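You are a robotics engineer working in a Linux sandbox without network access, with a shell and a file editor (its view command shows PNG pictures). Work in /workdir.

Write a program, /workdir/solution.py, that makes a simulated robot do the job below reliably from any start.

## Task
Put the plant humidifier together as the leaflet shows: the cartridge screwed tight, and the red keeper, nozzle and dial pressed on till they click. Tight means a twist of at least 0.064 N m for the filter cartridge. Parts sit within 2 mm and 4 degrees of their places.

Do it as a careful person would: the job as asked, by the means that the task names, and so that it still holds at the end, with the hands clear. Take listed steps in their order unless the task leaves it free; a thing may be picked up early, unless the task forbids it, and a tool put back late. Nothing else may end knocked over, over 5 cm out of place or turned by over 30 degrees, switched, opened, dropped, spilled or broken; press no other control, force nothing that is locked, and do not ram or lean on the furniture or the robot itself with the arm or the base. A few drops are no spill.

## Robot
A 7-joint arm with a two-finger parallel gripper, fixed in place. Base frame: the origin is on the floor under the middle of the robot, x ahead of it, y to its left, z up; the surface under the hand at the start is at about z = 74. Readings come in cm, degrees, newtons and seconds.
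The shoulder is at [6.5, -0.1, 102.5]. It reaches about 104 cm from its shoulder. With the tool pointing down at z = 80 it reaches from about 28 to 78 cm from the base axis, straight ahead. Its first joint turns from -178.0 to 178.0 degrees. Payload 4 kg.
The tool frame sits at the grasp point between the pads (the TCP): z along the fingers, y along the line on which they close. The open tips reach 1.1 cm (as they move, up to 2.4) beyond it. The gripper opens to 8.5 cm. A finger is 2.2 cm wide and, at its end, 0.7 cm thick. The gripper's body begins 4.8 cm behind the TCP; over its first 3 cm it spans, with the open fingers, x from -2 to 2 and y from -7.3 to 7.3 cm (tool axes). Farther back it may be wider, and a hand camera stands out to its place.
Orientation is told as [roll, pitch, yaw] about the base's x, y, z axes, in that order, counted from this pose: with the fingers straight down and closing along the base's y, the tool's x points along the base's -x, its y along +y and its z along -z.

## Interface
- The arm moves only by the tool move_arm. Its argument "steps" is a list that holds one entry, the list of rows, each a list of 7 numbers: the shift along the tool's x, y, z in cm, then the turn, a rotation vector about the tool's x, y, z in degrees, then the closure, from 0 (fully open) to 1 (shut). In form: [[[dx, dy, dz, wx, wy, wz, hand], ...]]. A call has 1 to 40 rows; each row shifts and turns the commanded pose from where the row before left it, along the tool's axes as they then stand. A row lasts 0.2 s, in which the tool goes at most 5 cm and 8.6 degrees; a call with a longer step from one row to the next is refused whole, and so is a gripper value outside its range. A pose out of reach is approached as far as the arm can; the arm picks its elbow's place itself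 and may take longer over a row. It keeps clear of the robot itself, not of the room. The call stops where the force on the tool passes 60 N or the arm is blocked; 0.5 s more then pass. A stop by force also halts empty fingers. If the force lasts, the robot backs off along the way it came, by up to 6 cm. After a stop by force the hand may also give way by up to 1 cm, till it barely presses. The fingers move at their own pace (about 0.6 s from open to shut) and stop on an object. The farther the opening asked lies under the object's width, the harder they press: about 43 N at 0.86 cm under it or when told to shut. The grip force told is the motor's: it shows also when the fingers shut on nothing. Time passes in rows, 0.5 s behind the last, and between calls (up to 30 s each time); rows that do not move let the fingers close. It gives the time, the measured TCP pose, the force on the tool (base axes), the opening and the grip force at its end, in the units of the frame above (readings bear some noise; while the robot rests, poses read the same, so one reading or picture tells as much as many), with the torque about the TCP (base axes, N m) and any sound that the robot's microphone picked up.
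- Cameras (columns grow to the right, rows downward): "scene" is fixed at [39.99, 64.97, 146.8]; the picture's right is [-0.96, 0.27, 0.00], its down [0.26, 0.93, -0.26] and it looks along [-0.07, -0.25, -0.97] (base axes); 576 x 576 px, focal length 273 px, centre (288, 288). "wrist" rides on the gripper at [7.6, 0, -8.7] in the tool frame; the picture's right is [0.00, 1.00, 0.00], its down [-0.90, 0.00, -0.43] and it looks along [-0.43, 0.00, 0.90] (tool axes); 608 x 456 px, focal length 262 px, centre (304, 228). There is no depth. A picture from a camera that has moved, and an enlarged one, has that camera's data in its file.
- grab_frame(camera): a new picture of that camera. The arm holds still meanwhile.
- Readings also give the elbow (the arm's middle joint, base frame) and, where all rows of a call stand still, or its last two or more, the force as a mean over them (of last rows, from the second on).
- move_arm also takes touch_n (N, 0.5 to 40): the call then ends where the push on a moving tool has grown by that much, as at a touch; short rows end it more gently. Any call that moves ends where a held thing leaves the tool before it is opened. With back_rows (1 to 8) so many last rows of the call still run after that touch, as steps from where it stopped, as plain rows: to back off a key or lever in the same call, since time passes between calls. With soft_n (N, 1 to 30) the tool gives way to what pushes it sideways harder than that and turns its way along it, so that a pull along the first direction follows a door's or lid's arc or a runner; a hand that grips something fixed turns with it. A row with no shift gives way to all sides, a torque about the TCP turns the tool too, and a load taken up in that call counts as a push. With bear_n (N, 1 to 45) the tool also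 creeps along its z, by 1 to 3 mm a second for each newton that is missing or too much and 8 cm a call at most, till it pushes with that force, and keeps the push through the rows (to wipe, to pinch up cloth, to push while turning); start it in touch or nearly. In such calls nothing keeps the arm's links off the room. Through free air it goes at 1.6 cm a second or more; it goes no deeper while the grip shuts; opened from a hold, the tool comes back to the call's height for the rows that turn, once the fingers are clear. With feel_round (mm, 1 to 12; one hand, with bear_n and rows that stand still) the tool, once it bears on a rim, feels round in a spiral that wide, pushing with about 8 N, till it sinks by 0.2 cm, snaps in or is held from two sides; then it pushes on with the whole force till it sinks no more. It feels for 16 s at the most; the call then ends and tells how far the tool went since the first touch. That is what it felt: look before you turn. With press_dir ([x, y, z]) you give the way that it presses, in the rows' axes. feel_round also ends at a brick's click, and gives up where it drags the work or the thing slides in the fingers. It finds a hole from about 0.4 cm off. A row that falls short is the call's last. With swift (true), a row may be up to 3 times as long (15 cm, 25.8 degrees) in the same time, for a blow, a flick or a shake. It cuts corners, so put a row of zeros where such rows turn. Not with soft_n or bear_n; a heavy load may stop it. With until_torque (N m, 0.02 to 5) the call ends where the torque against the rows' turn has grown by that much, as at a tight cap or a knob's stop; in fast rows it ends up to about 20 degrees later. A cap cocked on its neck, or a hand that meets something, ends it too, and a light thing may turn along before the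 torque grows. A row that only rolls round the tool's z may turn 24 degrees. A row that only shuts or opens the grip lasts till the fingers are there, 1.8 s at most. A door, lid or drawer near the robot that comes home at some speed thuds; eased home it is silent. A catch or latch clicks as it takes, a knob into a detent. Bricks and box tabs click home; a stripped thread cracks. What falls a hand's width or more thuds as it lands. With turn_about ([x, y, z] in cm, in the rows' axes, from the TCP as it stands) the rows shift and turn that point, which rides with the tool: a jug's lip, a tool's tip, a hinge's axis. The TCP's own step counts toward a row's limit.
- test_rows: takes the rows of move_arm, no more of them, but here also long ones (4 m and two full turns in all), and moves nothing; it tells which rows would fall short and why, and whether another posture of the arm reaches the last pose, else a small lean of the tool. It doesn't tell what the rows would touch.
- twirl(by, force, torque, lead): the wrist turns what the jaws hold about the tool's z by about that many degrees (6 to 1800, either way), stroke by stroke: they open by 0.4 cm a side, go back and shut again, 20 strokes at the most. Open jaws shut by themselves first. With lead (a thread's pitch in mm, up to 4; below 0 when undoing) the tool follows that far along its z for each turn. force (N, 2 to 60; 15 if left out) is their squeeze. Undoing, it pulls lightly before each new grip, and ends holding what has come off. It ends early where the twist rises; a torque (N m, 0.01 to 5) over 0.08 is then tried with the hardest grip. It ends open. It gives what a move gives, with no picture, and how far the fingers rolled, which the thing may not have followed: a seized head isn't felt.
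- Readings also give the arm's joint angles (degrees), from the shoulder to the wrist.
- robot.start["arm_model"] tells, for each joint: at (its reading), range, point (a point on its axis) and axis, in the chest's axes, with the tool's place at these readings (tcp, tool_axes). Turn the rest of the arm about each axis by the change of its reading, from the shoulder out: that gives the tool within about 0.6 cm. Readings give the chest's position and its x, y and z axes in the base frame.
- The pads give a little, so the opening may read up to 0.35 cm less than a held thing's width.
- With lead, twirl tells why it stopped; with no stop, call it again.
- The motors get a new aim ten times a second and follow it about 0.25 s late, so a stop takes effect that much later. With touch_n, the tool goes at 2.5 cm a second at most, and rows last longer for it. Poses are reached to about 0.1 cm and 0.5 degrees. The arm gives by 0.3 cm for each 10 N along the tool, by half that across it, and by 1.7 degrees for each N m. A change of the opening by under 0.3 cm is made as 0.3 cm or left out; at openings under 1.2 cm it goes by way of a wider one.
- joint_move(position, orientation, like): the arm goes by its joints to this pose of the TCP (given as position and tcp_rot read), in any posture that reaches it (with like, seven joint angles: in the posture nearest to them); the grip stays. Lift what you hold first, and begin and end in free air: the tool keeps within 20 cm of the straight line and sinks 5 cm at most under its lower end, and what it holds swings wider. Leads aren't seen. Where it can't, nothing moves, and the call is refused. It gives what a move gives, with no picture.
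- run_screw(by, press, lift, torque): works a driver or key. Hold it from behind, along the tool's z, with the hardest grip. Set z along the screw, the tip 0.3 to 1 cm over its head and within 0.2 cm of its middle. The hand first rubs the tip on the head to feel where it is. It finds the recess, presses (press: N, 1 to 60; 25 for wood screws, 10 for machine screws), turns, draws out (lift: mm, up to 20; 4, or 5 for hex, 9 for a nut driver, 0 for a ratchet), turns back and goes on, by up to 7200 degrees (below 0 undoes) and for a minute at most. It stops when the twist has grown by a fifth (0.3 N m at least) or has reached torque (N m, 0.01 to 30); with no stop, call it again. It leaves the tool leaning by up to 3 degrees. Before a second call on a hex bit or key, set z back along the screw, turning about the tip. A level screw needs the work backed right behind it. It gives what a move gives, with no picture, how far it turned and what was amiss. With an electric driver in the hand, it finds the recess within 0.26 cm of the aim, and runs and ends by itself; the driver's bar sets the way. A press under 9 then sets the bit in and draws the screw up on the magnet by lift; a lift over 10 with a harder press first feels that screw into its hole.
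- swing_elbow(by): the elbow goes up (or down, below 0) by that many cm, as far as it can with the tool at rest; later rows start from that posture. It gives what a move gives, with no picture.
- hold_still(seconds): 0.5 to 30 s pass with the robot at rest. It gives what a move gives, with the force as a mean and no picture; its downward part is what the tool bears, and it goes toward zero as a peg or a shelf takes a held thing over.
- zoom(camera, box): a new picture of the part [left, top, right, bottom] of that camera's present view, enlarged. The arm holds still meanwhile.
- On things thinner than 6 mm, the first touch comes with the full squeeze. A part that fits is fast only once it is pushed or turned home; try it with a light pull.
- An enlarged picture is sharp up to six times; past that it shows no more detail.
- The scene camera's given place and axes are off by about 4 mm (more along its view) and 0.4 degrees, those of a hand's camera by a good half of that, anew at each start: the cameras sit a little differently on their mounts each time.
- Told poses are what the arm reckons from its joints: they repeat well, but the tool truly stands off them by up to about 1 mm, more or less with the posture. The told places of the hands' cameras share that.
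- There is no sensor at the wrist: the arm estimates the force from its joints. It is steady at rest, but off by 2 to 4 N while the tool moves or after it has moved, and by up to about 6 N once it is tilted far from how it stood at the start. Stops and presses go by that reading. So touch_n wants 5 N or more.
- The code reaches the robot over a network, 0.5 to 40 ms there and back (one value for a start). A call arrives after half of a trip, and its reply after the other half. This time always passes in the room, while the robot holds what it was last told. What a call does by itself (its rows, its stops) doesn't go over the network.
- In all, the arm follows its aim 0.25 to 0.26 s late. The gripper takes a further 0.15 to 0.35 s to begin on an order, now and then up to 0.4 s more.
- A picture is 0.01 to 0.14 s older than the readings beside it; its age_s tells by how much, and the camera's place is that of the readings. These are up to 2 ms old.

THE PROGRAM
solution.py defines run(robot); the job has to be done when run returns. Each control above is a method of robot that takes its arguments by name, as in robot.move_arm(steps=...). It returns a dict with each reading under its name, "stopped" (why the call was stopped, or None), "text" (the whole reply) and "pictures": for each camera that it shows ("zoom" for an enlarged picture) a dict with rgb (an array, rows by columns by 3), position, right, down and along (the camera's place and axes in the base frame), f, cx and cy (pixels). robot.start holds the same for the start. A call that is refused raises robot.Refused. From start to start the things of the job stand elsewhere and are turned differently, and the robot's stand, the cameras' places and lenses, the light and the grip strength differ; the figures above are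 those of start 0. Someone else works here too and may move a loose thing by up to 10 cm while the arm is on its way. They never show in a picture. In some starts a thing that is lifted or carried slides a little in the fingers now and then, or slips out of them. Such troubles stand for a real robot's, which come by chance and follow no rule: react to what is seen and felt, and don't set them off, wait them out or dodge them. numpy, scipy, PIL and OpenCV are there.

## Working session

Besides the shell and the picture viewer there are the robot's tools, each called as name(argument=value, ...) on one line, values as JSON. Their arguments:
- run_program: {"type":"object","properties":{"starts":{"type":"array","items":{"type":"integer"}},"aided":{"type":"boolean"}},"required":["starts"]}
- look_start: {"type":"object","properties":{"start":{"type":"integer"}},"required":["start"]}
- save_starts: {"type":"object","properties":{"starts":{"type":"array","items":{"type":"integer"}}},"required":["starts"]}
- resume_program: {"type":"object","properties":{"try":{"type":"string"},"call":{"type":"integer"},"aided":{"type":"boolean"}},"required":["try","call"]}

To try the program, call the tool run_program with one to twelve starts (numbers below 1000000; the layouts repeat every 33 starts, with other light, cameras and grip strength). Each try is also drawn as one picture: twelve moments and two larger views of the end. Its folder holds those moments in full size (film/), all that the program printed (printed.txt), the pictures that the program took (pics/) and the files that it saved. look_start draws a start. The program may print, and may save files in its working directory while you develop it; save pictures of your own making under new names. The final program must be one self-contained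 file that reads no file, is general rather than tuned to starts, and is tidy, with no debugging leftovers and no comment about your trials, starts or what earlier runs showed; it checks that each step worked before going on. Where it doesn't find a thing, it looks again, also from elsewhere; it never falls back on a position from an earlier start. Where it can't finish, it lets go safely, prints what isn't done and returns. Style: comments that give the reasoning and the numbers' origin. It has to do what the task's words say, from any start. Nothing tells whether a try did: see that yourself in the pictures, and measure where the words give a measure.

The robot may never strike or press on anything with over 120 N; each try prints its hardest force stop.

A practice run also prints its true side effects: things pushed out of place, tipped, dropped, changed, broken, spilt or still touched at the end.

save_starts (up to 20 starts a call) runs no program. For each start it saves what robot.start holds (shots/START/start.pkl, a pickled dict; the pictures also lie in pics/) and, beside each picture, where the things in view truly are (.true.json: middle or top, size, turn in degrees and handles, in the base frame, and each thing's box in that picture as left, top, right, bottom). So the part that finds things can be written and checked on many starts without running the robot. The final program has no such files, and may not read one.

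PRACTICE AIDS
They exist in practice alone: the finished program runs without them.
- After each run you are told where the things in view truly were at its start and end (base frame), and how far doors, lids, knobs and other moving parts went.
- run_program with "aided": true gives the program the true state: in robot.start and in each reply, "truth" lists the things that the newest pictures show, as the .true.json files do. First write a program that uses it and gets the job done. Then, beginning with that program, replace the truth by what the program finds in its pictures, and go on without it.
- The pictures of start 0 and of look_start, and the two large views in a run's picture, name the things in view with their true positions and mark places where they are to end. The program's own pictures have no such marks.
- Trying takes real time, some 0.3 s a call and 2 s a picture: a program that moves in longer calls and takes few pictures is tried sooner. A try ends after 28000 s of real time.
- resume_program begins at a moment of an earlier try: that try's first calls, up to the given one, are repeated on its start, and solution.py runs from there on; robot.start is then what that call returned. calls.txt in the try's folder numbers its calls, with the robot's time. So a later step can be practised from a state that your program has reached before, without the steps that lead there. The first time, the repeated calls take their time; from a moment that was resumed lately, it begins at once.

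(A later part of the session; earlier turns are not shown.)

```bash
cd /workdir && sed -n 760,1200p solution.py
```

```text
                  for pixel in view.project(pose[0] + part.halo @ pose[1].T)]
        score = likeness(pose[0] + shifts, pose[1], part.halo[beyond >= np.percentile(beyond, 60)])
        found.append((score.max(), pose[0] + shifts[score >= score.max() - 0.02].mean(axis=0),
                      pose[1]))
    return [entry[1:] for entry in sorted(found, key=lambda entry: -entry[0]) if entry[0] > 0.55]


def box_heading(view, foot):
    """The base's axes from its control box's sides and printed ring; None if they do not show.

    The bowl is round, so a fit of the whole base would hardly feel a wrong heading.
    """
    ring = circle(1.57, BOX_TOP, 40)
    sides = [np.linspace([6.2, y, 2.4], [10.5, y, 2.4], 14) for y in (-2.6, 2.6)]
    options = np.array([turn(Z * a) for a in np.arange(0.0, 360.0, 0.75)])
    points, tangents = (np.vstack(pieces) @ options.transpose(0, 2, 1) for pieces in
                        ([SPINDLE + ring, *sides], [unit(np.cross(Z, ring)), *[X] * 28]))
    free = sample(view.past_hand.astype(np.float32), view.project(foot + points))
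    score = np.sum(free * view.on_edges(foot + points, tangents, 3), axis=1)
    return options[np.argmax(score)] if score.max() > 17 else None    # a quarter of the points


class Ground:
    """A map of the table: where it is bare, and what else stands on it."""

    CELL, REACH = 0.5, 120.0

    def __init__(self, views, parts, top):
        self.top = top
        steps = np.arange(-self.REACH, self.REACH, self.CELL)
        cells = np.stack([*np.meshgrid(steps, steps), np.full((len(steps),) * 2, top)], -1)
        bare, pale, dark = np.zeros((3, len(steps), len(steps)), bool)
        for view, tone in views:
            free = view.past_hand.astype(np.uint8)
            for part in parts:    # with 1.5 to spare for their shadows and the light they throw
                balls = placed(part.balls, part.pose)[:, :3]
                hull = cv2.convexHull(view.project(balls).astype(np.int32))
                cv2.fillConvexPoly(free, hull, 0)
                cv2.polylines(free, [hull], True, 0, int(4.0 * view.scale(part.middle)))
            pixels = view.project(cells)
            seen = sample(free.astype(np.float32), pixels) > 0.99
            table = sample(coloured(view, "table", tone), pixels) > 0.5
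            red, blue, light = np.moveaxis(sample(view.tones, pixels) - tone, -1, 0)
            other = seen & ~table & (red - blue < 0.1)    # floor and wood are warmer than the table
            bare |= seen & table
            pale |= other & (light > -0.35)
            dark |= other
        patches, _ = ndimage.label(ndimage.binary_opening(bare, iterations=2))
        largest = patches == 1 + np.argmax(np.bincount(patches.ravel(), minlength=2)[1:])
        for part in parts:
            largest |= norm((cells - part.middle)[..., :2]) < part.radius + 0.5
        table = np.zeros(bare.shape, np.uint8)
        cv2.fillConvexPoly(table, cv2.convexHull(np.argwhere(largest)[:, ::-1]), 1)
        # Dark things beyond the table's edge are on the floor; pale ones may be a leaflet.
        taken = ndimage.binary_opening(~bare & (pale | dark & (table > 0)), iterations=1)
        taken = ndimage.binary_fill_holes(taken)
        self.to_clutter = self.CELL * distance_to(taken)
        self.to_border = self.CELL * distance_to(taken | (table == 0))

    def lookup(self, field, points):
        cell = np.clip(np.rint((points[..., :2] + self.REACH) / self.CELL), 0, len(field) - 1)
        return field[cell[..., 1].astype(int), cell[..., 0].astype(int)]

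    def room(self, points):
        """How far the bare table reaches round the points; below 0 off it."""
        return self.lookup(self.to_border, points)

    def distance(self, points):
        """The clutter as an obstacle.

        Pictures give no heights, so each patch is taken for the worst there is: a 5 cm
        wall, and behind it a leaflet that leans back by 33 degrees and is 27 cm high.
        """
        aside, height = self.lookup(self.to_clutter, points), points[..., 2] - self.top
        lean = np.radians(33)
        return np.maximum.reduce([aside, (height - 5) * np.sin(lean) + aside * np.cos(lean),
                                  height - 27])


# --------------------------------------------------------------------------
# The robot
# --------------------------------------------------------------------------

TOUCH = 7.0    # N; a touch that is sought. The reading is off by up to 4 while the arm moves.
BUMP = 11.0    # N; a touch that should not be


class Arm:
    """The robot's controls in terms of poses, with its latest readings."""

    def __init__(self, robot):
        self.robot = robot
        self.mount = (CAMERA_AT, CAMERA_AXES)    # the wrist camera in the tool frame
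        self.lens = {k: robot.start["pictures"]["wrist"][k] for k in ("f", "cx", "cy")}
        self.clicked = False
        self.note(robot.start)
        self.asked, self.unloaded = self.width, self.force

    def note(self, reply):
        self.reply, self.width = reply, reply["grip_width"]
        self.force = np.array(reply["ft_force"])
        axes = Rotation.from_euler("xyz", reply["tcp_rot"], degrees=True).as_matrix() @ ROT_ZERO
        self.pose = np.array(reply["position"]), axes
        self.clicked |= bool(re.search(r"heard:.*(snap|click)", reply["text"]))

    def call(self, control, **arguments):
        """Run a control; gives the reason if it was stopped."""
        try:
            self.note(getattr(self.robot, control)(**arguments))
        except self.robot.Refused as refusal:
            raise Trouble(f"{control} was refused: {refusal}") from refusal
        return self.reply["stopped"]

    def follow(self, poses, **options):
        """Move through the poses, one row each unless that is too long, and let the arm settle."""
        legs = zip([self.pose, *poses], poses)
        poses = [pose for a, b in legs for pose in poses_along(a, b, 4.5, 8.0)]    # limits: 5, 8.6
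        closure = float(np.clip(1.0 - self.asked / WIDEST, 0.0, 1.0))
        rows = [[*map(float, relative(a, b)[0]), *map(float, turn_between(a[1], b[1])), closure]
                for a, b in zip([self.pose, *poses], poses)]
        stopped = None
        while rows and not stopped:
            stopped, rows = self.call("move_arm", steps=[rows[:40]], **options), rows[40:]
        self.call("hold_still", seconds=0.7)    # it creeps for about half a second
        return stopped

    def shift(self, by, step=1.0, **options):
        """Move straight, by so much a row."""
        end = self.pose[0] + by, self.pose[1]
        return self.follow(poses_along(self.pose, end, step, 1.0), **options)

    def trim(self, goal, within, lever=np.zeros(3)):
        """Steer onto a pose close by, judged at a point of the tool; joints stick by 0.1 cm."""
        for gain in (1.0, 1.0, 0.7, 0.7, 0.5):
            point, axes = self.pose[0] + self.pose[1] @ lever, self.pose[1]
            miss, twist = goal[0] + goal[1] @ lever - point, turn_between(axes, goal[1])
            if norm(miss * [1, 1, 0.5]) < within and norm(twist * [1, 1, 0.3]) < 0.5:
                break
            axes = axes @ turn(gain * twist * (norm(twist) > 0.3))
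            aim = point + gain * miss - axes @ lever, axes
            if self.follow(poses_along(self.pose, aim, 0.8, 3.0), touch_n=BUMP):
                break

    def tare(self):
        """Take the present force reading for none: it depends on the posture."""
        self.unloaded = self.force

    @property
    def load(self):
        """How hard the tool presses down."""
        return (self.force - self.unloaded)[2]

    def bear(self, load):
        """Move as far as the arm's springiness needs for it to press straight down that hard.

        The tool yields a little every way, and more about the shoulder and the elbow.
        """
        more = self.force - self.unloaded - load * Z
        levers = self.pose[0] - SHOULDER, self.pose[0] - self.reply["elbow"]
        self.shift(0.03 * more + 1e-5 * sum(np.cross(np.cross(r, more), r) for r in levers), 0.15)

    def unwind(self):
        """Roll the last joint back from its stop, the hand being in free air."""
        roll = self.reply["joint angles"][6] - np.clip(self.reply["joint angles"][6], -90, 90)
        if roll:
            self.follow([(self.pose[0], self.pose[1] @ turn(Z * roll))])

    def jaws(self, opening):
        opening = float(np.clip(opening, 0.0, WIDEST))
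        if abs(opening - self.asked) > 0.05:
            self.asked = opening
            self.follow([self.pose])

    def raise_elbow(self):
        """The elbow wanders sideways in long moves; the plans count on its being on top."""
        if abs(self.reply["joint angles"][2]) > 20.0:
            self.call("swing_elbow", by=30.0)
            self.call("hold_still", seconds=0.7)

    def straighten(self):
        """Joints 1 and 3 also wind against each other, which only a move by the joints undoes."""
        joints = posture(*self.pose, 1.0)
        if joints is not None and abs(self.reply["joint angles"][2]) > 20.0:
            with suppress(Trouble):
                self.call("joint_move", position=self.reply["position"],
                          orientation=self.reply["tcp_rot"], like=joints.tolist())
                self.call("hold_still", seconds=0.7)

    def view(self, picture, pose=None):
        pose = pose or self.pose
        return View(picture, compose(pose, self.mount), placed(hand_balls(self.width), pose))

    def snap(self):
        """The wrist camera's whole picture."""
        reply = self.robot.grab_frame(camera="wrist")
        return self.view(reply["pictures"]["wrist"])

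    def close_up(self, points, margin):
        """An enlarged wrist picture that shows the points with a margin in cm round them."""
        lens = self.view(self.lens)
        points = np.atleast_2d(points)[:, :3]
        pixels, size = lens.project(points), lens.size
        need = np.ptp(pixels, axis=0) / 2 + margin * lens.scale(points.mean(axis=0))
        # Sharp up to six times; over 55 pixels a cm would show only the parts' flutes.
        least = max(1 / 6, lens.scale(points.mean(axis=0)) / 55.0)
        half = size / 2 * min(1.0, max((2 * need / size).max(), least))
        middle = np.clip((pixels.min(axis=0) + pixels.max(axis=0)) / 2, half, size - half)
        box = [int(round(v)) for v in (*(middle - half), *(middle + half))]
        reply = self.robot.zoom(camera="wrist", box=box)
        return self.view(reply["pictures"]["zoom"])


# --------------------------------------------------------------------------
# Grips. A grip is the part's pose in the tool frame. The pads always close across
# the part's axis, so the hand may turn freely about it between taking and placing.
# --------------------------------------------------------------------------

PAD = 1.1       # half a pad's width
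ROOM = 0.7      # how far the jaws open beyond a part to let it go
HOVER = 4.0     # from so far above, the hand comes straight down
HANDY = (42.0, 63.0)    # between these distances from the shoulder it may both point down and tilt
HEADINGS = np.arange(-150.0, 151.0, 15.0)    # counted from outward
TILTS = np.arange(-65.0, 66.0, 5.0)

# A way to take a part: its cost, the hand's pose, and the opening on the way down.
Grasp = namedtuple("Grasp", "cost hand opening")
# A way to set a part down: where, the hand's heading, and the part's quarter turns from upright.
Berth = namedtuple("Berth", "spot heading quarters")
# A part's way from a grasp to a berth, or to its seat if there is no berth.
Move = namedtuple("Move", "cost part grasp berth", defaults=[None])


def standing_grip(part, tilt):
    """The grip on an upright part; a tilted pad takes it near its lower corner."""
    axes = hand_axes(0.0, tilt)
    edge = np.array([-0.65 * np.clip(tilt / 25.0, -1, 1), 0.0, tip_reach(part.waist)])
    height = part.tips_at + (PAD - abs(edge[0])) * abs(np.sin(np.radians(tilt)))
    return relative((height * Z - axes @ edge, axes), (np.zeros(3), np.eye(3)))


def lying_grasps(part, pose, side, tilt):
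    """The hand's poses at a lying part, with the camera at its top (side 1) or foot (-1)."""
    foot, axis = pose[0], pose[1][:, 2]
    axes = hand_axes(azimuth(side * axis), tilt)
    # The pads' lower corner goes 0.3 over the surface. For standing the part up, it goes
    # so far from the foot that the other corner will be clear of the table.
    along = 0.35 + 2 * PAD * np.cos(np.radians(tilt)) if side * tilt < -20 else 0.0
    shares = (0.8, 0.5, 0.2) if part.long else (np.clip(along / part.height, 0.5, 0.7),)
    edge = axes @ [-PAD * np.clip(tilt / 25.0, -1, 1), 0.0, tip_reach(part.waist)]
    return [(foot + share * part.height * axis - (part.radius - 0.3) * Z - edge, axes)
            for share in shares]


def upright_tilt(grip):
    """The hand's tilt at which the part in it is upright."""
    return np.degrees(np.arctan2(grip[1][0, 2], -grip[1][2, 2]))


def holding(grip, foot, heading):
    """The hand's pose that has the held part upright, with its foot at a place."""
    axes = hand_axes(heading, upright_tilt(grip))
    return foot - axes @ grip[0], axes


def berthed(part, grip, berth):
    """The hand's pose at a berth, and how far the part has to drop for the pads to stay clear."""
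    axes = hand_axes(berth.heading, upright_tilt(grip) + 90.0 * berth.quarters)
    middle = berth.spot + Z * (part.radius if berth.quarters % 2 else part.height / 2)
    point = middle - axes @ (grip[0] + grip[1][:, 2] * part.height / 2)
    lowest = point[2] + axes[2, 2] * tip_reach(part.waist) - PAD * abs(axes[2, 0])
    drop = max(0.0, berth.spot[2] + 0.2 - lowest)
    return (point + drop * Z, axes), drop


def cheapest(options):
    """The first-ranked of (cost, ...) options, or None if none has a finite cost."""
    return min((o for o in options if np.isfinite(o[0])), key=lambda o: o[0], default=None)


# --------------------------------------------------------------------------
# What stands on the bench, and plans for the hand among it
# --------------------------------------------------------------------------

class Bench:
    def __init__(self):
        self.top = 74.0    # the task's figure; measured later with the camera's mount
        self.kit = make_kit()
        self.base, *self.steps = self.kit.values()
        self.ground = None
        self.unrest, self.dice = 0.0, np.random.default_rng(0)

    def whim(self):
        """A chance cost, so that a plan that has failed is not made again just as it was."""
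        return self.dice.uniform(0.0, self.unrest)

    def table(self, points):
        return points[..., 2] - self.top

    def parts(self, *skipped):
        """The parts whose places are known, as obstacles."""
        return [p.obstacle() for p in self.kit.values() if p.pose is not None and p not in skipped]

    def things(self, *skipped):
        return self.parts(*skipped) + ([self.ground.distance] if self.ground else [])

    def place(self, part, pose):
        """Note a part's pose; what is seated on it goes along."""
        part.pose = pose
        for other in self.kit.values():
            if other.host is part and other.seated:
                self.place(other, pose and (other.seat, np.eye(3)))

    def lose(self, part, where=None):
        """Forget a part's pose; it is to be looked for again, and may lie any way up."""
        part.last_seen = part.middle if where is None else where
        part.seated, part.done, part.tumbled = False, False, True
        self.place(part, None)

    def surfaces(self):
        """Heights and colours of what a dropped part may lie on: the table, and the bowl or lid."""
        lid = self.kit["lid"]
        rise = lid.rise + LID_PLATE if lid.seated else FLOOR
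        return [(self.top, "table"), (self.top + rise, "white")]

    def on_table(self, points):
        """Which points are over the table and within the arm's reach; the map may lack 6 cm."""
        near = reach(points) < 92.0
        return near & (self.ground.room(points) > -6.0) if self.ground else near

    def rests(self, part, pose):
        """Whether a part can be there: on the table beside the others, or on the base's top."""
        with self.supposing():
            part.pose = pose
            middle, aloft = part.middle, part.bottom[2] > self.top + 1.0
        if aloft:
            return self.base.pose is not None and norm((middle - self.base.pose[0])[:2]) < 5.5
        return self.on_table(middle) and all(
            norm((middle - other.middle)[:2]) > (other.radius + part.radius) / 2
            for other in self.kit.values() if other is not part and other.pose)

    @contextmanager
    def supposing(self):
        """Changes to the parts' poses within this are taken back."""
        poses = {part: part.pose for part in self.kit.values()}
        try:
            yield
        finally:
            for part, pose in poses.items():
                part.pose = pose

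    def rate(self, pose, opening, rise=HOVER, own=None):
        """The cost of bringing the hand straight down to a pose; infinite if it cannot be done."""
        postures = [posture(*raised(pose, height)) for height in (-0.5, rise)]
        if any(joints is None for joints in postures):
            return np.inf
        balls = hand_balls(opening)
        swept = np.vstack([placed(balls, raised(pose, h)) for h in np.linspace(0, rise, 4)])
        if clearance(swept, [self.table] + ([own.obstacle()] if own else [])) < 0.1:
            return np.inf
        if own:    # the camera has to see the part that is to be taken, too
            eye = pose[0] + pose[1] @ CAMERA_AT + rise * Z
            sight = np.linspace([*eye, 0.0], [*(pose[0] + pose[1][:, 2]), 1.0], 16)[:-3]
            swept = np.vstack([swept, sight])
        room = clearance(swept, self.things(own))
        if room < 0.25:
            return np.inf
        return max(map(strain, postures)) + 0.6 * np.exp(-room / 0.8) + self.whim()

    def grasps(self, part):
        """The best grasp at each tilt, with 0.8 between pad and part, or 0.4 where it is tight."""
        bottom = part.bottom
        if part.lying:
            groups = [[hand] for side, tilt in product((1, -1), TILTS)
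                      for hand in lying_grasps(part, part.pose, side, tilt)]
        elif part is self.base:    # by its boss, closing between the post and the stud
            groups = [[holding(standing_grip(part, t), bottom, azimuth(side * part.pose[1][:, 1]))]
                      for side in (1, -1) for t in (0.0, 10.0, 20.0)]
        else:
            headings = outward(bottom) + HEADINGS
            groups = [[holding(standing_grip(part, t), bottom, heading) for heading in headings]
                      for t in TILTS[np.abs(TILTS) <= 50]]

        def best(group, opening, penalty):
            penalty += abs(heading_and_tilt(group[0][1])[1]) / 100
            return cheapest(Grasp(penalty + self.rate(hand, opening, own=part), hand, opening)
                            for hand in group)

        return list(filter(None, (best(group, part.waist + 1.6, 0.0)
                                  or best(group, part.waist + 0.8, 0.4) for group in groups)))

    def seating(self, part, grip):
        """The cost and the hand's heading for bringing a part in that grip to its seat."""
        if part.fastening == "screwed":    # the hand swings all round, about its own axis
            if abs(upright_tilt(grip)) > 2.5:
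                return np.inf, None
            swept = [placed(hand_balls(part.waist + 1.2), holding(grip, part.seat, heading))
                     for heading in range(0, 360, 20)]
            if clearance(np.vstack(swept), self.things(self.base, part)) < 0.2:
                return np.inf, None
        foot, rise = part.seat + part.drop * Z, max(HOVER, part.depth + 1.5)
        return cheapest((self.rate(holding(grip, foot, heading), part.waist + ROOM, rise), heading)
                        for heading in outward(foot) + HEADINGS) or (np.inf, None)

    def room_at(self, points, part):
        """How far the table is free round the points, the part itself aside."""
        gaps = [distance(points + height * Z) for distance in self.parts(part) for height in (1, 4)]
        return np.min([self.ground.room(points), *gaps], axis=0)

    def fan(self, centre, radii, angles):
        """Points on the table at these distances from the shoulder and angles from a centre."""
        return np.array([SHOULDER * [1, 1, 0] + radius * level(outward(centre) + angle)
                         for radius, angle in product(radii, angles)]) + self.top * Z

    def handy_points(self):
        return self.fan(self.base.pose[0], np.arange(*HANDY, 1.5), np.arange(-45.0, 46.0, 1.5))

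    def spots(self, part, lying):
        """Up to ten free places to set a part down; roomy, handy and near ones first."""
        points = self.handy_points()
        room = self.room_at(points, part) - (max(part.radius, part.height / 2) if lying
                                             else part.radius)
        merit = (np.minimum(room, 6.0) - 0.1 * np.abs(reach(points) - np.mean(HANDY))
                 - 0.05 * norm(points - part.middle))
        spots = []
        for i in np.argsort(-merit):
            if len(spots) < 10 and room[i] > 1.5 and all(norm(points[i] - s) > 5 for s in spots):
                spots.append(points[i])
        return spots

    def standing_up(self, part, pose, onward):
        """The cost of standing a part up that lay so.

        Setting it down costs the same wherever it lay; onward keeps that for each grip.
        """
        costs = []
        with self.supposing():
            part.pose = pose
            for side, tilt in product((1, -1), (45.0, 55.0, 65.0)):
                hand = lying_grasps(part, pose, side, -side * tilt)[0]
                grasp = Grasp(0.0, hand, part.waist + 1.6)
                cost = self.rate(grasp.hand, grasp.opening, own=part)
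```

```bash
cd /workdir && sed -n 1200,1620p solution.py
```

```text
                cost = self.rate(grasp.hand, grasp.opening, own=part)
                if np.isfinite(cost) and (side, tilt) not in onward:
                    move = self.berthing(part, [grasp], False)
                    onward[side, tilt] = move.cost if move else np.inf
                costs.append(cost + onward.get((side, tilt), 0.0))
        return min(costs)

    def berthing(self, part, grasps, lying):
        """The cheapest move that leaves a part upright, or lying, in a handy place."""
        options, onward, spots, start = [], {}, self.spots(part, lying), part.pose
        ways = list(product(grasps, (1, -1) if lying else (0,), HEADINGS))
        with self.supposing():
            part.pose = None
            for spot in spots:
                later = {}    # what standing it up from this spot will cost
                for grasp, quarters, heading in ways:
                    grip = relative(grasp.hand, start)
                    berth = Berth(spot, outward(spot) + heading, quarters)
                    pose, drop = berthed(part, grip, berth)
                    if drop > 0.7 or abs(wrap(upright_tilt(grip) + 90 * quarters)) > TILTS[-1] + 1:
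                        continue
                    cost = grasp.cost + drop + self.rate(pose, part.waist + ROOM)
                    if lying and np.isfinite(cost):
                        if (heading, quarters) not in later:
                            laid = compose(pose, grip)
                            later[heading, quarters] = self.standing_up(part, laid, onward)
                        cost += later[heading, quarters]
                    options.append(Move(cost, part, grasp, berth))
                if any(move.cost < 1.5 + 0.3 * lying for move in options):
                    break
        return cheapest(options)

    def own_move(self, part):
        """The next move of a part towards its seat, or None if the hand has no room for one.

        A part that cannot go straight there is first stood up in a handy place, and one
        that cannot be stood up from where it is, is first laid down there.
        """
        grasps, start = self.grasps(part), part.pose
        with self.supposing():
            part.pose = None
            move = cheapest(
                Move(grasp.cost + self.seating(part, relative(grasp.hand, start))[0], part, grasp)
                for grasp in grasps if start[1][2, 2] > 0.9)
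            if move or part.seated or np.isinf(self.seat_cost(part)):
                return move
        return self.berthing(part, grasps, False) or self.berthing(part, grasps, True)

    def next_move(self, part):
        """The part's own move, or one by which a neighbour, or at last the base, makes room."""
        move = self.own_move(part)
        loose = [p for p in self.steps if p is not part and p.pose and not p.seated]
        loose.sort(key=lambda p: min(p.obstacle()(part.middle), p.obstacle()(part.seat)))
        for count, other in enumerate(loose[:3]):
            if move:
                break
            with self.supposing():
                for nearer in loose[:count + 1]:
                    nearer.pose = None
                helps = self.own_move(part)
            move = helps and self.berthing(other, self.grasps(other), other.lying)
        move = move or self.base_move(bearable=0.0, gain=-0.2)
        if not move:
            raise Trouble(f"the hand cannot get at the {part.name}")
        return move

    def fetching(self, current):
        """A move that brings a later part near, if the growing stack would bar the way to it."""
        for count, part in enumerate(self.steps):
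            if part is current or part.seated or not part.pose or not self.kit["cartridge"].done:
                continue
            with self.supposing():
                self.stack(self.steps[:count])
                barred = reach(part.middle) > HANDY[1] + 1.0 and not any(
                    grasp.cost < 0.9 for grasp in self.grasps(part))
            move = barred and self.berthing(part, self.grasps(part), part.lying)
            if move:
                return move
        return None

    def stack(self, parts):
        for part in parts:
            part.pose = part.seat, np.eye(3)

    def seat_cost(self, part):
        """The cost of seating a part in the grip that suits best."""
        return min(self.seating(part, standing_grip(part, tilt))[0] + abs(tilt) / 100
                   for tilt in (0.0, 10.0, 20.0, 30.0, 40.0))

    def base_cost(self, pose):
        """How hard the two most awkward steps would be with the base there."""
        cartridge, dial = self.kit["cartridge"], self.kit["dial"]
        with self.supposing():
            self.place(self.base, pose)
            cost = 0.0 if cartridge.done else self.seat_cost(cartridge)
            self.stack(self.steps)    # the dial goes on beside the whole stack
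            dial.pose = None
            return cost + self.seat_cost(dial)

    def base_move(self, bearable=1.3, gain=0.2):
        """A move that lowers the base's cost by the gain, if that is more than is bearable."""
        base, start = self.base, self.base.pose
        now = self.base_cost(start)
        if now < bearable or self.kit["tank"].seated:    # the tank covers the boss
            return None
        points = self.handy_points()
        options = []
        for point, off in product(points[self.room_at(points, base) > base.radius + 1.5],
                                  np.arange(-90.0, 91.0, 15.0)):
            pose = point, turn(Z * (outward(point) + 180.0 + off))
            underside = placed(base.balls[base.balls[:, 2] < 1.0], pose)[:, :3] - 0.5 * Z
            gap = self.room_at(underside, base).min() - 0.5
            # Best is well within reach, with the control box half towards the robot, room
            # for a finger all round, and little carrying.
            far = max(0.0, reach(point) - 55.0)
            if gap > 1.0:
                options.append((far / 8 + abs(abs(off) - 45) / 120 + max(0.0, 4.0 - gap) / 2
                                + norm(point - start[0]) / 15 + 2 * self.whim(), pose))
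        grasps = self.grasps(base)
        for _, pose in sorted(options, key=lambda option: option[0])[:30]:
            with self.supposing():
                base.pose = None
                ends = [compose(pose, relative(start, grasp.hand)) for grasp in grasps]
                move = cheapest(Move(grasp.cost + self.rate(end, base.waist + ROOM), base, grasp,
                                     Berth(pose[0], heading_and_tilt(end[1])[0], 0))
                                for grasp, end in zip(grasps, ends))
            if move and self.base_cost(pose) < min(now - gain, 2.0):
                return move
        return None

    def route(self, start, goal, balls, step, unseen):
        """Three legs of poses from start to goal: up, across and down.

        The way across is as low as keeps 1.5 from all things, and over the height of
        unseen ones.
        """
        obstacles, margin = [self.table, *self.things()], 1.5

        def room(poses, floor=0.0):
            swept = np.vstack([placed(balls, pose) for pose in poses])
            return min(clearance(swept, obstacles), clearance(swept, [self.table]) - floor)

        # Close to its ends a way cannot be freer than they are.
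        needs = [min(margin, room([pose])) - 0.15 for pose in (start, goal)]
        hop = norm((goal[0] - start[0])[:2]) < 1.0 and norm(turn_between(start[1], goal[1])) < 10
        climbs, lowest = ([start], [goal]), max(start[0][2], goal[0][2])
        for height in np.arange(lowest, max(lowest + 1.0, self.top + 44.0), 1.5):
            for climb, end, need in zip(climbs, (start, goal), needs):
                below = climb[-1][0][2]
                for z in np.linspace(below, height, 2 + int(height - below))[1:]:
                    climb.append(within_reach(raised(end, z - end[0][2])))
                    if climb[-1] is None or room(climb[-1:]) < need:
                        raise Trouble("no free way up or down for the hand")
            tops = climbs[0][-1], climbs[1][-1]
            floor, need = (0.0, min(needs)) if hop else (unseen, margin - 0.15)
            if room(swing_along(*tops, 1.0, 4.0), floor) >= need:
                # The arm lags, and would cut the first corner without a pause.
                return climbs[0][1:] + [tops[0]], swing_along(*tops, step, 7.0), climbs[1][-2::-1]
        raise Trouble("no free way across for the hand")

    def viewpoint(self, part, height, distance, side=Z, slant=0.0, facing=0.0):
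        """A free pose whose camera sees a point of a part's axis, from above or from a side."""
        target, way = part.point(height * Z), turn(np.cross(Z, side) * slant) @ Z
        if hidden(target[None], target + distance * way, self.parts(part))[0]:
            return None
        options = []
        for farther, heading, tilt in product((0, 4, 8), HEADINGS, np.arange(-10.0, 46.0, 5.0)):
            eye = target + (distance + farther) * way
            axes = hand_axes(outward(target) + heading, tilt)
            pose = eye - axes @ CAMERA_AT, axes
            # Where the target would show: the fingers fill the picture's lower part.
            seen = unit((target - eye) @ axes @ CAMERA_AXES)
            joints = posture(*pose) if seen[2] > 0.82 and seen[1] < 0.2 else None
            if joints is not None:
                options.append((strain(joints) + 3 * (1 - seen[2]) + abs(heading - facing) / 200
                                + farther / 8 + self.whim(), pose))
        obstacles = [self.table, *self.things()]
        for _, pose in sorted(options, key=lambda option: option[0]):
            if clearance(placed(hand_balls(WIDEST), pose), obstacles) > 2.0:
                return pose
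        return None


# --------------------------------------------------------------------------
# Finding and measuring the parts
# --------------------------------------------------------------------------

SURE = 0.45     # the support that tells a part from others of its colour
STILL = 0.3     # less will do where it is known to be that part


def station(direction, radius, heading=0.0):
    """A pose from which the camera, 40 over the table, sees it to 45 cm on either side."""
    direction = np.clip(direction, -90.0, 90.0)    # farther round, the arm's stand is in its way
    axes = hand_axes(direction + heading, 30.0)
    return SHOULDER * [1, 1, 0] + radius * level(direction) + 114.0 * Z - axes @ CAMERA_AT, axes


def bell(points, centre, width):
    """Weights that add up to 1 and fall off with the level distance from a centre."""
    weights = np.exp(-(norm((points - centre)[:, :2]) / width) ** 2) + 1e-9
    return weights / weights.sum()


class Scout:
    """Moves the hand about the bench and keeps track of the parts."""

    def __init__(self, robot):
        self.arm, self.bench = Arm(robot), Bench()
        self.kit, self.base = self.bench.kit, self.bench.base
        self.held = self.grip = self.tone = None
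        self.calibrated = False
        scene = robot.start["pictures"]["scene"]    # the search begins where this camera aims
        eye, along = np.array(scene["position"]), np.array(scene["along"])
        self.aim = eye + along * (self.bench.top - eye[2]) / along[2]

    def balls(self):
        """The hand and what it holds, in the tool frame."""
        hand = hand_balls(self.arm.width)
        return np.vstack([hand, placed(self.held.balls, self.grip)]) if self.held else hand

    def screens(self, part):
        """What may hide a part from the camera."""
        screens = self.bench.parts(part)
        if self.held not in (None, part):
            screens.append(self.held.obstacle(compose(self.arm.pose, self.grip)))
        return screens

    def check_hold(self):
        """The jaws are told to close well beyond the part, and get there if it is gone."""
        part = self.held
        if part and self.arm.width < self.arm.asked + 0.2:
            self.held = None
            self.bench.lose(part, self.arm.pose[0])
            raise Trouble(f"the {part.name} slipped out of the fingers")

    def glance(self):
        """Make sure that nothing in view has been moved: the plans count on the parts' places."""
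        view = self.arm.snap()
        for part in self.kit.values():
            # Seen from the side, a white wall mirrors the table's colour.
            if not part.pose or angle_between(view.eye - part.middle, Z) > 55.0:
                continue
            if showing(view, part, part.pose, self.tone, self.screens(part))[1] > 0.2:
                mover = self.base if part.seated else part
                if not self.remeasure(mover, 0.6):
                    raise Trouble(f"the {mover.name} has been moved")

    def go(self, goal):
        """Take the hand to a pose: quickly up and across, then a glance, and gently down."""
        arm = self.arm
        unseen = max((part.height + part.seated * part.rise for part in self.kit.values()
                      if part.pose is None and part is not self.held), default=0.0)
        step = 2.0 if self.held else 3.5
        up, across, down = self.bench.route(arm.pose, goal, self.balls(), step, unseen)
        stopped = arm.follow([*up, *across])
        self.check_hold()
        arm.raise_elbow()
        if not stopped and arm.pose[0][2] > goal[0][2] + 5.0:
            self.glance()
        if not stopped and norm(across[-1][0] - goal[0]) > 0.1:
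            stopped = arm.follow(down, touch_n=BUMP)
            self.check_hold()
        if stopped or norm(arm.pose[0] - goal[0]) > 1.0:
            raise Trouble("the hand met something on its way")

    def best_fit(self, view, part, guesses, span, screens, turning):
        """The likeliest fit of a resting part near any of the guesses, and that guess."""
        # Until the camera's place is known, everything may seem 0.5 higher or lower.
        shifts, turns = [X, Y] if self.calibrated else [X, Y, 0.5 * Z], [5 * Z] if turning else []

        def fitted(poses, span):
            return [Fit(view, part, pose, shifts, turns, span, screens) for pose in poses]

        fits = fitted(guesses, span)
        fits[0].evidence += 0.1 * abs(fits[0].evidence)    # upright, unless the picture says no
        fit = likeliest(fits)
        (foot, axes), guess = fit.pose, guesses[fits.index(fit)]
        if part.long and abs(axes[2, 2]) < 0.5:    # its ends are far off with a small turn
            middle = foot + axes[:, 2] * part.height / 2
            starts = [part.centred(middle, turn(Z * angle) @ axes) for angle in range(-6, 7, 2)]
            fit = likeliest([fit, *fitted(starts, span)])
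        elif part.pose and fit.support < 0.75:    # close circles may have been taken for each other
            starts = [(foot + 0.18 * level(angle), axes) for angle in range(0, 360, 60)]
            fit = likeliest([fit, *fitted(starts, 0.0)])
        return fit, guess

    def measure(self, part, guess, span, needed, around=None, anyhow=False):
        """The part's pose near a guess, from a close-up of it or of the points around.

        With anyhow, every way in which it may rest is tried. Gives None if the picture
        does not show that part there.
        """
        is_base = part is self.base
        whole_base = is_base and around is None
        if around is None:    # the control box reaches 11 from the base's axis
            around = guess[0] + circle(10.5, 2.0, 12) if is_base else placed(part.balls, guess)
        view = self.arm.close_up(around, span + 0.8)
        with self.bench.supposing():
            self.bench.place(part, guess)
            screens, bottom, lying = self.screens(part), part.bottom, part.lying
        guesses = [guess]
        if anyhow and not is_base:
            guesses = [part.centred(bottom + up * Z, axes) for axes, up in attitudes(part, 10)]
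        fit, guess = self.best_fit(view, part, guesses, span, screens, lying or anyhow or is_base)
        if whole_base:
            axes = box_heading(view, fit.pose[0])
            if axes is not None:
                turned, _ = self.best_fit(view, part, [(fit.pose[0], axes)], 0.0, screens, True)
                fit = turned if anyhow else likeliest([turned, fit])
            elif anyhow:
                return None
        pose = raised(fit.pose, guess[0][2] - fit.pose[0][2])
        own, bare = showing(view, part, pose, self.tone, screens)
        fitting = bare <= 0.5 * own + 0.05
        if part.pose or is_base:    # in the shade, white may look like the table
            fitting |= fit.support > 0.65
        else:
            fitting &= own > 0.3
        return pose if fit.support > needed and fitting else None

    def remeasure(self, part, span, needed=STILL, anyhow=False):
        """Measure a part where it should be, and count it as lost if it is not there."""
        pose = self.measure(part, part.pose, span, needed, anyhow=anyhow)
        if pose is None:
            self.bench.lose(part)
        self.bench.place(part, pose)
        return pose is not None

    def guesses(self, view, part):
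        """Poses at which the view shows something like the part, those near its last first."""
        bench = self.bench
        if part is self.base:    # under the tank or the lid, it is found by them
            shown = next((p for p in (self.kit["lid"], self.kit["tank"]) if p.seated), part)
            found = [raised(pose, -shown.rise) for pose in
                     sightings(view, shown, self.tone, bench.top + shown.rise, "table")]
        else:
            found = [pose for surface in bench.surfaces()[:1 + part.tumbled]
                     for pose in sightings(view, part, self.tone, *surface)]
        if part.last_seen is not None:
            found.sort(key=lambda pose: norm(pose[0] - part.last_seen))
        return [pose for pose in found if bench.rests(part, pose)]

    def review(self, view, checked):
        """Check on the loose parts that a view shows, and look in it for the lost ones."""
        loose = [part for part in self.kit.values() if not part.seated]
        for part in loose:
            if part.pose is not None and part not in checked:
                others = [p.obstacle() for p in loose if p is not part and p.pose is not None]
                in_sight = view.shows(placed(part.balls, part.pose)[:, :3], others).mean() > 0.8
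                if in_sight or showing(view, part, part.pose, self.tone, others)[1] > 0.2:
                    self.remeasure(part, 1.0, SURE if in_sight and part is not self.base else STILL)
                    checked.add(part)
        for part in loose:
            for guess in self.guesses(view, part) if part.pose is None else []:
                self.bench.place(part, self.measure(part, guess, 1.6, SURE,
                                                    anyhow=part.tumbled or part is self.base))
                if part.pose is not None:
                    checked.add(part)
                    break

    def interests(self, wanted):
        """The points that a survey should see, and how much each of them matters."""
        centre = np.mean([p.middle for p in self.kit.values() if p.pose] or [self.aim], axis=0)
        spots = self.bench.fan(centre, np.arange(30.0, 90.0, 6.0), np.arange(-48.0, 49.0, 6.0))
        spots = spots[self.bench.on_table(spots)]
        anywhere = bell(spots, centre, 30.0)
        groups = [] if self.bench.ground else [(spots + Z, anywhere)]
        for part in self.kit.values():
            if part.pose is None:
                nearby = 0.0 if part.last_seen is None else 2 * bell(spots, part.last_seen, 12.0)
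                groups.append((spots + part.height * Z, anywhere + nearby))
            elif part is wanted or not part.seated:
                marks = part.halo[::7]
                if part is self.base:    # only the control box tells its heading
                    marks = np.vstack([marks, SPINDLE + circle(2.0, BOX_TOP + 0.1, 12)])
                worth = 1.0 if part in (wanted, self.base) else 0.15
                groups.append((part.pose[0] + marks @ part.pose[1].T,
                               np.full(len(marks), worth / len(marks))))
        return map(np.concatenate, zip(*groups))

    def outlook(self, wanted, views):
        """The station that shows most of what matters, past the fingers and the tall parts."""
        (points, worth), obstacles = self.interests(wanted), self.bench.parts()
        for view, _ in views:
            worth[view.shows(points, obstacles)] *= 0.2
        focus = outward(np.average(points, axis=0, weights=worth))
        options = []
        for aside, radius, heading in product((0, 15, -15, 30, -30), (42, 52, 62),
                                              range(-90, 91, 45)):
            pose = station(focus + aside, radius, heading)
            joints = posture(*pose)
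            if joints is not None:
                shown = self.arm.view(self.arm.lens, pose).shows(points, obstacles)
                options.append((0.2 * (strain(joints) + self.bench.whim()) + abs(aside) / 500
                                - worth @ shown / worth.sum(), pose))
        return cheapest(options)[1]

    def survey(self, wanted):
        """Look over the bench, from more places as long as a part is missing."""
        views, checked = [], set()
        while len(views) < 12:
            self.go(self.outlook(wanted, views))
            self.arm.straighten()
            view = self.arm.snap()
            self.tone = table_tone(view, self.tone)
            views.append((view, self.tone))
            if self.tone is not None:
                self.review(view, checked)
            missing = [part for part in self.kit.values() if part.pose is None]
            up_to_date = self.base in checked and (wanted in checked or wanted.seated)
            if not missing and (len(views) >= 3 or self.bench.ground and up_to_date):
                break
            for part in missing if len(views) >= 5 else []:
                part.tumbled = True
        for part in (self.base, wanted):
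            if part.pose is None:
                raise Trouble(f"the {part.name} is nowhere to be seen")
        if not self.bench.ground:
            self.bench.ground = Ground([entry for entry in views if entry[1] is not None],
                                       [p for p in self.kit.values() if p.pose], self.bench.top)
```

```bash
cd /workdir && sed -n 1620,2020p solution.py
```

```text
                                       [p for p in self.kit.values() if p.pose], self.bench.top)

    def examine(self, part):
        """See how a part lies: only a look at one of its ends tells which is which."""
        side = part.axis if part.lying else level(outward(part.middle) + 90.0)
        for way, slant in product((side, -side), (35.0, 20.0)):
            pose = self.bench.viewpoint(part, part.height / 2, 14.0 + part.height, way, slant)
            if pose:
                self.go(pose)
                break
        if not self.remeasure(part, 1.0, SURE, anyhow=True):
            raise Trouble(f"the {part.name} is not where it seemed to be")
        part.tumbled = False

    def calibrate(self):
        """Find how the camera sits on the hand, from where it sees the base from four places."""
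        base, centre = self.base, self.base.point(LEDGE * Z)
        left = level(outward(centre) + 90.0)
        # The unknowns, each by the size to be expected: the base's place, and the camera's
        # shift (which is mostly along its view) and turn.
        sizes = np.array([5.0, 5.0, 0.15, 0.2, 0.2, 0.5, 0.25, 0.25, 0.25])
        slopes, seen = [], []
        for place in ((32.0,), (17.0,), (20.0, left, 20.0, 90.0), (20.0, -left, 20.0, -90.0)):
            pose = self.bench.viewpoint(base, LEDGE, *place)
            if pose is None:
                continue
            self.go(pose)
            view = self.arm.close_up(placed(base.balls, base.pose), 1.7)
            ray, axes = unit(centre - view.eye), view.camera[1]
            fit = likeliest(Fit(view, base, (base.pose[0] + depth * ray, base.pose[1]),
                                np.eye(3), [3 * Z], 0.8, self.screens(base))
                            for depth in (-0.6, -0.3, 0.0, 0.3, 0.6))
            if fit.support < SURE:
                self.bench.lose(base)
                raise Trouble("the base is not where it was")
            at = fit.pose[0] + LEDGE * Z
            by_turning = np.cross(np.radians(axes.T), at - view.eye).T
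            slopes.append(np.hstack([np.eye(3), -axes, -by_turning]))
            seen.append(at - centre)
        if len(seen) < 2:
            raise Trouble("the camera cannot get a good look at the base")
        error = 0.06    # of one fit
        slopes, seen = np.vstack(slopes) * sizes / error, np.concatenate(seen) / error
        amounts = np.linalg.solve(slopes.T @ slopes + np.eye(9), slopes.T @ seen)
        if np.abs(slopes @ amounts - seen).max() > 5.0:
            raise Trouble("the views of the base do not agree")
        shift, camera_shift, camera_turn = np.split(amounts * sizes, 3)
        self.arm.mount = compose(self.arm.mount, (camera_shift, turn(camera_turn)))
        self.bench.top += shift[2]
        for part in self.kit.values():
            part.pose = part.pose and raised(part.pose, shift[2])
        base.pose = base.pose[0] + shift * [1, 1, 0], fit.pose[1]
        self.calibrated = True

    def measure_grip(self):
        """See how the part sits in the fingers: it may have slid down, or swung."""
        part, hand = self.held, self.arm.pose
        guess, across = compose(hand, self.grip), hand[1][:, 1]
        ahead, pinch = np.cross(across, Z), relative(guess, hand)[0]
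        view, screens = self.arm.close_up(placed(part.balls, guess), 1.6), self.screens(part)

        def fitted(slide, swing):
            axes = turn(swing * across) @ guess[1]
            shifts, turns = [0.12 * ahead, 0.1 * across, 0.12 * Z], [2 * across, 0.7 * ahead]
            return Fit(view, part, (hand[0] - axes @ pinch - slide * Z, axes), shifts, turns,
                       0.35, screens)

        def merit(fit):
            # One picture hardly tells a slide from a shift ahead, but only a slide is likely.
            shift = fit.pose[0] + fit.pose[1] @ pinch - hand[0]
            swing = angle_between(fit.pose[1][:, 2], guess[1][:, 2])
            doubt = 3.0 * (shift @ ahead) ** 2 + min(0.06, 0.2 * abs(shift[2]) + swing / 70)
            return fit.support - doubt

        fit = max((fitted(slide, 0.0) for slide in np.arange(0.0, 1.6, 0.3)), key=merit)
        # A swing shows plainly on a large part; on a small one, trying many would make one up.
        if merit(fit) < (0.65 if max(part.height, part.radius) > 5.0 else SURE):
            swings = product((0.0, 0.5, 1.0), (-12.0, -8.0, -4.0, 4.0, 8.0, 12.0))
            fit = max([fit, *(fitted(*way) for way in swings)], key=merit)
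        if fit.support < STILL:
            raise Trouble(f"the {part.name} does not sit in the fingers as it should")
        self.grip = relative(hand, fit.pose)


# --------------------------------------------------------------------------
# Putting the parts together
# --------------------------------------------------------------------------

TIGHT = 0.078      # N m; the task's 0.064 and a fifth
PITCH = 1.5        # mm; this and the thread's length in degrees were measured on the stud
THREAD = 1045.0
PATIENCE = 12      # rounds that one part may take


class Fitter(Scout):
    def __init__(self, robot):
        super().__init__(robot)
        self.home = self.first_grip = None    # where and how the held part was taken

    def height(self):
        """How far the held part's foot is above its seat.

        It may have slid down between the pads; if it seems to have risen, the picture errs.
        """
        foot = min(compose(self.arm.pose, grip)[0][2] for grip in (self.grip, self.first_grip))
        return foot - self.held.seat[2]

    def grasp(self, part, grasp):
        """Come down on a part, steering by a last look at it, and close the jaws."""
        arm, grip = self.arm, relative(grasp.hand, part.pose)
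        arm.jaws(grasp.opening)
        self.go(raised(grasp.hand, HOVER))
        planned = part.pose
        self.glance()
        if not self.remeasure(part, 1.0):
            raise Trouble(f"the {part.name} is no longer where it was")
        goal = compose(part.pose, relative(planned, grasp.hand))
        arm.trim(raised(goal, HOVER - 0.3), 0.15)
        if arm.shift(goal[0] - arm.pose[0], 0.4, touch_n=BUMP):
            arm.shift(HOVER * Z)
            raise Trouble(f"the fingers met something on the way to the {part.name}")
        arm.trim(goal, 0.08)
        arm.jaws(part.waist - 1.0)    # 0.86 under its width gives the full squeeze
        if not -0.45 < arm.width - part.waist < 0.25:    # the pads give by up to 0.35
            arm.jaws(grasp.opening)
            arm.shift(HOVER * Z)
            self.bench.lose(part)
            raise Trouble(f"what the fingers closed on is not as wide as the {part.name}")
        heading, tilt = heading_and_tilt(goal[1])
        self.home = Berth(part.bottom, heading, round((tilt - upright_tilt(grip)) / 90))
        self.held, self.grip = part, relative(arm.pose, part.pose)
        self.grip[0][1] = 0.0    # the pads centre it
        self.first_grip = self.grip
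        self.bench.place(part, None)

    def let_go(self, pose):
        """Take the load off, open the jaws and rise."""
        part, arm = self.held, self.arm
        if arm.load > 1.5:
            arm.bear(0.0)
        arm.jaws(part.waist + ROOM)
        self.held = None
        self.bench.place(part, pose)
        arm.shift(HOVER * Z)

    def set_down(self, berth):
        part, arm = self.held, self.arm
        self.go(raised(berthed(part, self.grip, berth)[0], 2.0))
        with suppress(Trouble):    # the touch will tell the height in any case
            self.measure_grip()
        goal, drop = berthed(part, self.grip, berth)
        arm.trim(raised(goal, 1.0), 0.2)
        arm.tare()
        arm.shift(goal[0] - arm.pose[0] - (0.0 if drop else 0.3) * Z, 0.2, touch_n=TOUCH - 1)
        self.check_hold()
        foot, axes = compose(goal, self.grip)
        self.let_go((foot - drop * Z, upright_or_flat(axes)))

    def put_back(self):
        """Set the held part down where it came from, or elsewhere if that place is taken."""
        part, bench, berth = self.held, self.bench, self.home
        if np.isinf(bench.rate(berthed(part, self.grip, berth)[0], part.waist + ROOM)):
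            with bench.supposing():
                part.pose = compose(self.arm.pose, self.grip)
                grasps = [Grasp(0.0, self.arm.pose, None)]
                move = bench.berthing(part, grasps, False) or bench.berthing(part, grasps, True)
            berth = move.berth if move else berth
        self.set_down(berth)

    def peek(self, heading):
        """Hold the part just so far off its seat that the camera sees both, and measure them."""
        part, arm = self.held, self.arm
        rim = part.mouth + circle(1.0, 0.1, 8)
        hover = holding(self.grip, part.mouth + 1.2 * Z, heading)
        obstacles = [self.bench.table, *self.bench.things()]
        options = sorted(product(range(0, 13, 2), range(-180, 180, 45), (0, 2, 4, 7)),
                         key=lambda o: o[0] + abs(o[1]) / 200 + 1.3 * o[2])
        for back, aside, up in options:
            pose = hover[0] - back * level(heading + aside) + up * Z, hover[1]
            if posture(*pose) is None or clearance(placed(self.balls(), pose), obstacles) < 0.7:
                continue
            view, held = arm.view(arm.lens, pose), part.obstacle(compose(pose, self.grip))
            if not (view.behind_hand(rim).any() or hidden(rim, view.eye, [held], -0.1).any()):
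                break
        else:
            raise Trouble(f"the camera cannot see past the {part.name}")
        self.go(pose)
        self.measure_grip()
        around = part.mouth + circle(5.1 if part is self.kit["tank"] else 1.8, 0.0, 8)
        pose = self.measure(part.host, part.host.pose, 0.6, SURE, around)
        if pose is None:
            self.bench.lose(self.base)
            raise Trouble(f"the {part.host.name} is no longer where it was")
        self.bench.place(part.host, pose)

    def lower(self, heading):
        """Let the held part down on its seat; tells whether it went in.

        Where it is checked, a firmer push lets the chamfers do their work. If that does
        not help, the hand steers back onto the axis, and at last it feels round.
        """
        part, arm = self.held, self.arm

        def entered():
            return arm.clicked or self.height() < part.entered

        stuck = 0
        while stuck < 2:
            before = self.height()
            stopped = arm.shift(-Z * (before - (part.drop or -0.3)), 0.2, touch_n=TOUCH)
            self.check_hold()
            if stopped:
                self.push((10.0, 14.0, 18.0)[:2 + (part.fastening == "pressed")], entered)
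            if not stopped or entered():
                return True
            arm.bear(0.0)
            stuck = 0 if self.height() < before - 0.3 else stuck + 1
            if stuck == 0:
                on_axis = np.array([*part.seat[:2], compose(arm.pose, self.grip)[0][2] + 0.15])
                arm.trim(holding(self.grip, on_axis, heading), 0.05, self.grip[0])
            elif stuck == 1:
                arm.follow([arm.pose] * 2, bear_n=10, feel_round=3, press_dir=list(-arm.pose[1][2]))
                arm.bear(0.0)
        return False

    def push(self, loads, too_far):
        """Press down in steps until there is a click, or the hand has sunk too far."""
        for load in loads:
            if self.arm.clicked or too_far():
                break
            self.arm.bear(load)

    def insert(self):
        """Bring the held part onto its seat, as far as it goes without force."""
        part, arm = self.held, self.arm
        for _ in range(3):
            heading = self.bench.seating(part, self.grip)[1]
            if heading is None:
                raise Trouble(f"the {part.name} cannot be put on as it is held")
            self.peek(heading)
            self.go(holding(self.grip, part.mouth + 1.2 * Z, heading))
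            self.measure_grip()
            arm.trim(holding(self.grip, part.mouth + 0.8 * Z, heading), 0.1, self.grip[0])
            arm.trim(holding(self.grip, part.mouth + 0.4 * Z, heading), 0.05, self.grip[0])
            arm.tare()
            arm.clicked = False
            if self.lower(heading):
                return
            arm.shift(Z * (part.depth + 1.2 - self.height()), 0.4)
            self.check_hold()
        raise Trouble(f"the {part.name} does not go on")

    def screw(self):
        """Turn the held cartridge until the twist rises; tells whether it is tight on its seat."""
        part, arm = self.held, self.arm
        stopped, turned = None, 0.0
        while not stopped and turned < THREAD + 360.0:
            stopped = arm.call("twirl", by=360, force=20, torque=TIGHT, lead=PITCH)
            turned += arm.reply.get("fingers rolled", 0.0) if stopped else 360.0
        # A twist that rises well before the thread's end comes from a cocked cartridge.
        tight = "twist" in (stopped or "") and turned > THREAD - 240.0
        if tight:    # a short, harder stroke makes sure; more would only turn the base along
            arm.call("twirl", by=30, force=30, torque=0.11, lead=PITCH)
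        arm.asked = arm.width    # twirl ends open
        arm.tare()
        self.let_go((part.seat, np.eye(3)))
        arm.unwind()
        return tight

    def unscrew(self):
        """Take the held cartridge off its stud again, for a fresh start."""
        part, arm = self.held, self.arm
        part.seated = False
        arm.call("twirl", by=-THREAD - 360.0, force=30, lead=-PITCH)
        arm.asked = arm.width
        arm.jaws(part.waist - 1.0)
        arm.shift(2.0 * Z, 0.2, touch_n=TOUCH)
        arm.unwind()
        self.grip = self.first_grip = standing_grip(part, 0.0)
        self.check_hold()

    def thumb(self, part):
        """Press a part home with the shut fingertips, which push harder than the pads can hold."""
        arm, top = self.arm, part.point(part.height * Z)
        options = []
        for tilt, heading in product(TILTS[np.abs(TILTS) <= 45], outward(top) + HEADINGS):
            axes = hand_axes(heading, tilt)
            pose = top - axes @ [-PAD * np.sign(tilt), 0.0, tip_reach(0.0)], axes
            options.append((self.bench.rate(raised(pose, 0.6), 0.0) + abs(tilt) / 50, pose))
        if not cheapest(options):
            raise Trouble(f"the fingertips cannot get at the {part.name}")
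        goal, planned = cheapest(options)[1], part.pose[0]
        arm.jaws(0.0)
        self.go(raised(goal, HOVER))
        pose = self.measure(part, part.pose, 0.6, STILL)
        if pose is None:
            raise Trouble(f"the {part.name} is no longer where it was")
        goal = goal[0] + pose[0] - planned, goal[1]
        arm.trim(raised(goal, 0.6), 0.1)
        arm.tare()
        arm.clicked = False
        arm.shift(-1.2 * Z, 0.2, touch_n=TOUCH)
        # Push fits take 45 N at the most, so after that it is home even if no click was heard.
        self.push(np.arange(10.0, 53.0, 7.0), lambda: arm.pose[0][2] < goal[0][2] - 1.3)
        home = arm.clicked or arm.load > 45.0 and abs(arm.pose[0][2] - goal[0][2]) < 0.35
        arm.bear(0.0)
        arm.shift(HOVER * Z)
        return home

    def fasten(self):
        """Fasten the held part on its seat and let it go; tells whether it is fast."""
        part, arm = self.held, self.arm
        part.seated = True
        if part.fastening == "screwed":
            return self.screw()
        if part.fastening == "pressed":    # at about the grip's force it slides in the pads
            most = np.clip(arm.reply["grip_force"], 30.0, 46.0)
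            self.push(np.arange(max(10.0, arm.load + 4.0), most, 4.5), lambda: self.height() < -0.2)
        self.let_go((part.seat, np.eye(3)))
        return arm.clicked or part.fastening == "laid"

    def check_seat(self, part):
        """See that a part is on its seat, where the work may have slid or turned a little."""
        if self.measure(part, part.pose, 0.6, SURE):
            return
        self.survey(part)
        self.go(self.bench.viewpoint(part, part.height, 16.0) or self.arm.pose)
        if not self.measure(part, part.pose, 0.6, STILL):
            self.bench.lose(part)
            raise Trouble(f"the {part.name} did not stay on its seat")

    def advance(self, part):
        """One round: look, and make the next move towards a part's being done."""
        if self.held:
            self.put_back()
        self.survey(part)
        if not self.calibrated:
            self.calibrate()
            self.survey(part)
        if part.seated and part.fastening == "pressed":
            part.done = self.thumb(part)
            return self.check_seat(part)

        move = self.bench.base_move() or self.bench.fetching(part)
        if part.tumbled and not move:
            self.examine(part)
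        move = move or self.bench.next_move(part)
        self.grasp(move.part, move.grasp)
        if move.berth:
            return self.set_down(move.berth)
        if part.seated:
            self.unscrew()
        self.insert()
        part.done = self.fasten()
        return self.check_seat(part)

    def inspect(self):
        """Go clear of the finished work, and see that what shows of it is still in place."""
        self.survey(self.base)
        for name in ("lid", "nozzle", "dial"):
            self.check_seat(self.kit[name])

    def assemble(self):
        """Work in rounds on the first part that is not done; tells whether all is done."""
        self.arm.unwind()
        rounds = Counter()
        while max(rounds.values(), default=0) < PATIENCE:
            part = next((part for part in self.bench.steps if not part.done), None)
            rounds[part] += 1
            self.bench.unrest = np.clip(0.15 * (rounds[part] - 4), 0.0, 0.6)    # 4 are still usual
            try:
                if part is None:
                    self.inspect()
                    return True
                self.advance(part)
            except Exception as trouble:    # whatever it was, the next round looks afresh
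                print(f"At the {part.name if part else 'last check'}: {trouble}.")
        return False

    def withdraw(self):
        """Put down what is still in the hand, and take the hand clear of the work."""
        arm = self.arm
        with suppress(Trouble):
            if self.held:
                self.put_back()
        with suppress(Trouble):
            if self.held:    # with no way to a free place, it is let down where it is
                arm.tare()
                arm.shift((self.bench.top - arm.pose[0][2]) * Z, 0.4, touch_n=TOUCH)
                self.let_go(compose(arm.pose, self.grip))
            self.go(station(outward(arm.pose[0]), 40.0))


def run(robot):
    fitter = Fitter(robot)
    finished = fitter.assemble()
    fitter.withdraw()
    undone = [part.name for part in fitter.bench.steps if not part.done] or ["the last check"]
    print("The humidifier is put together." if finished else f"Not done: {', '.join(undone)}.")
```

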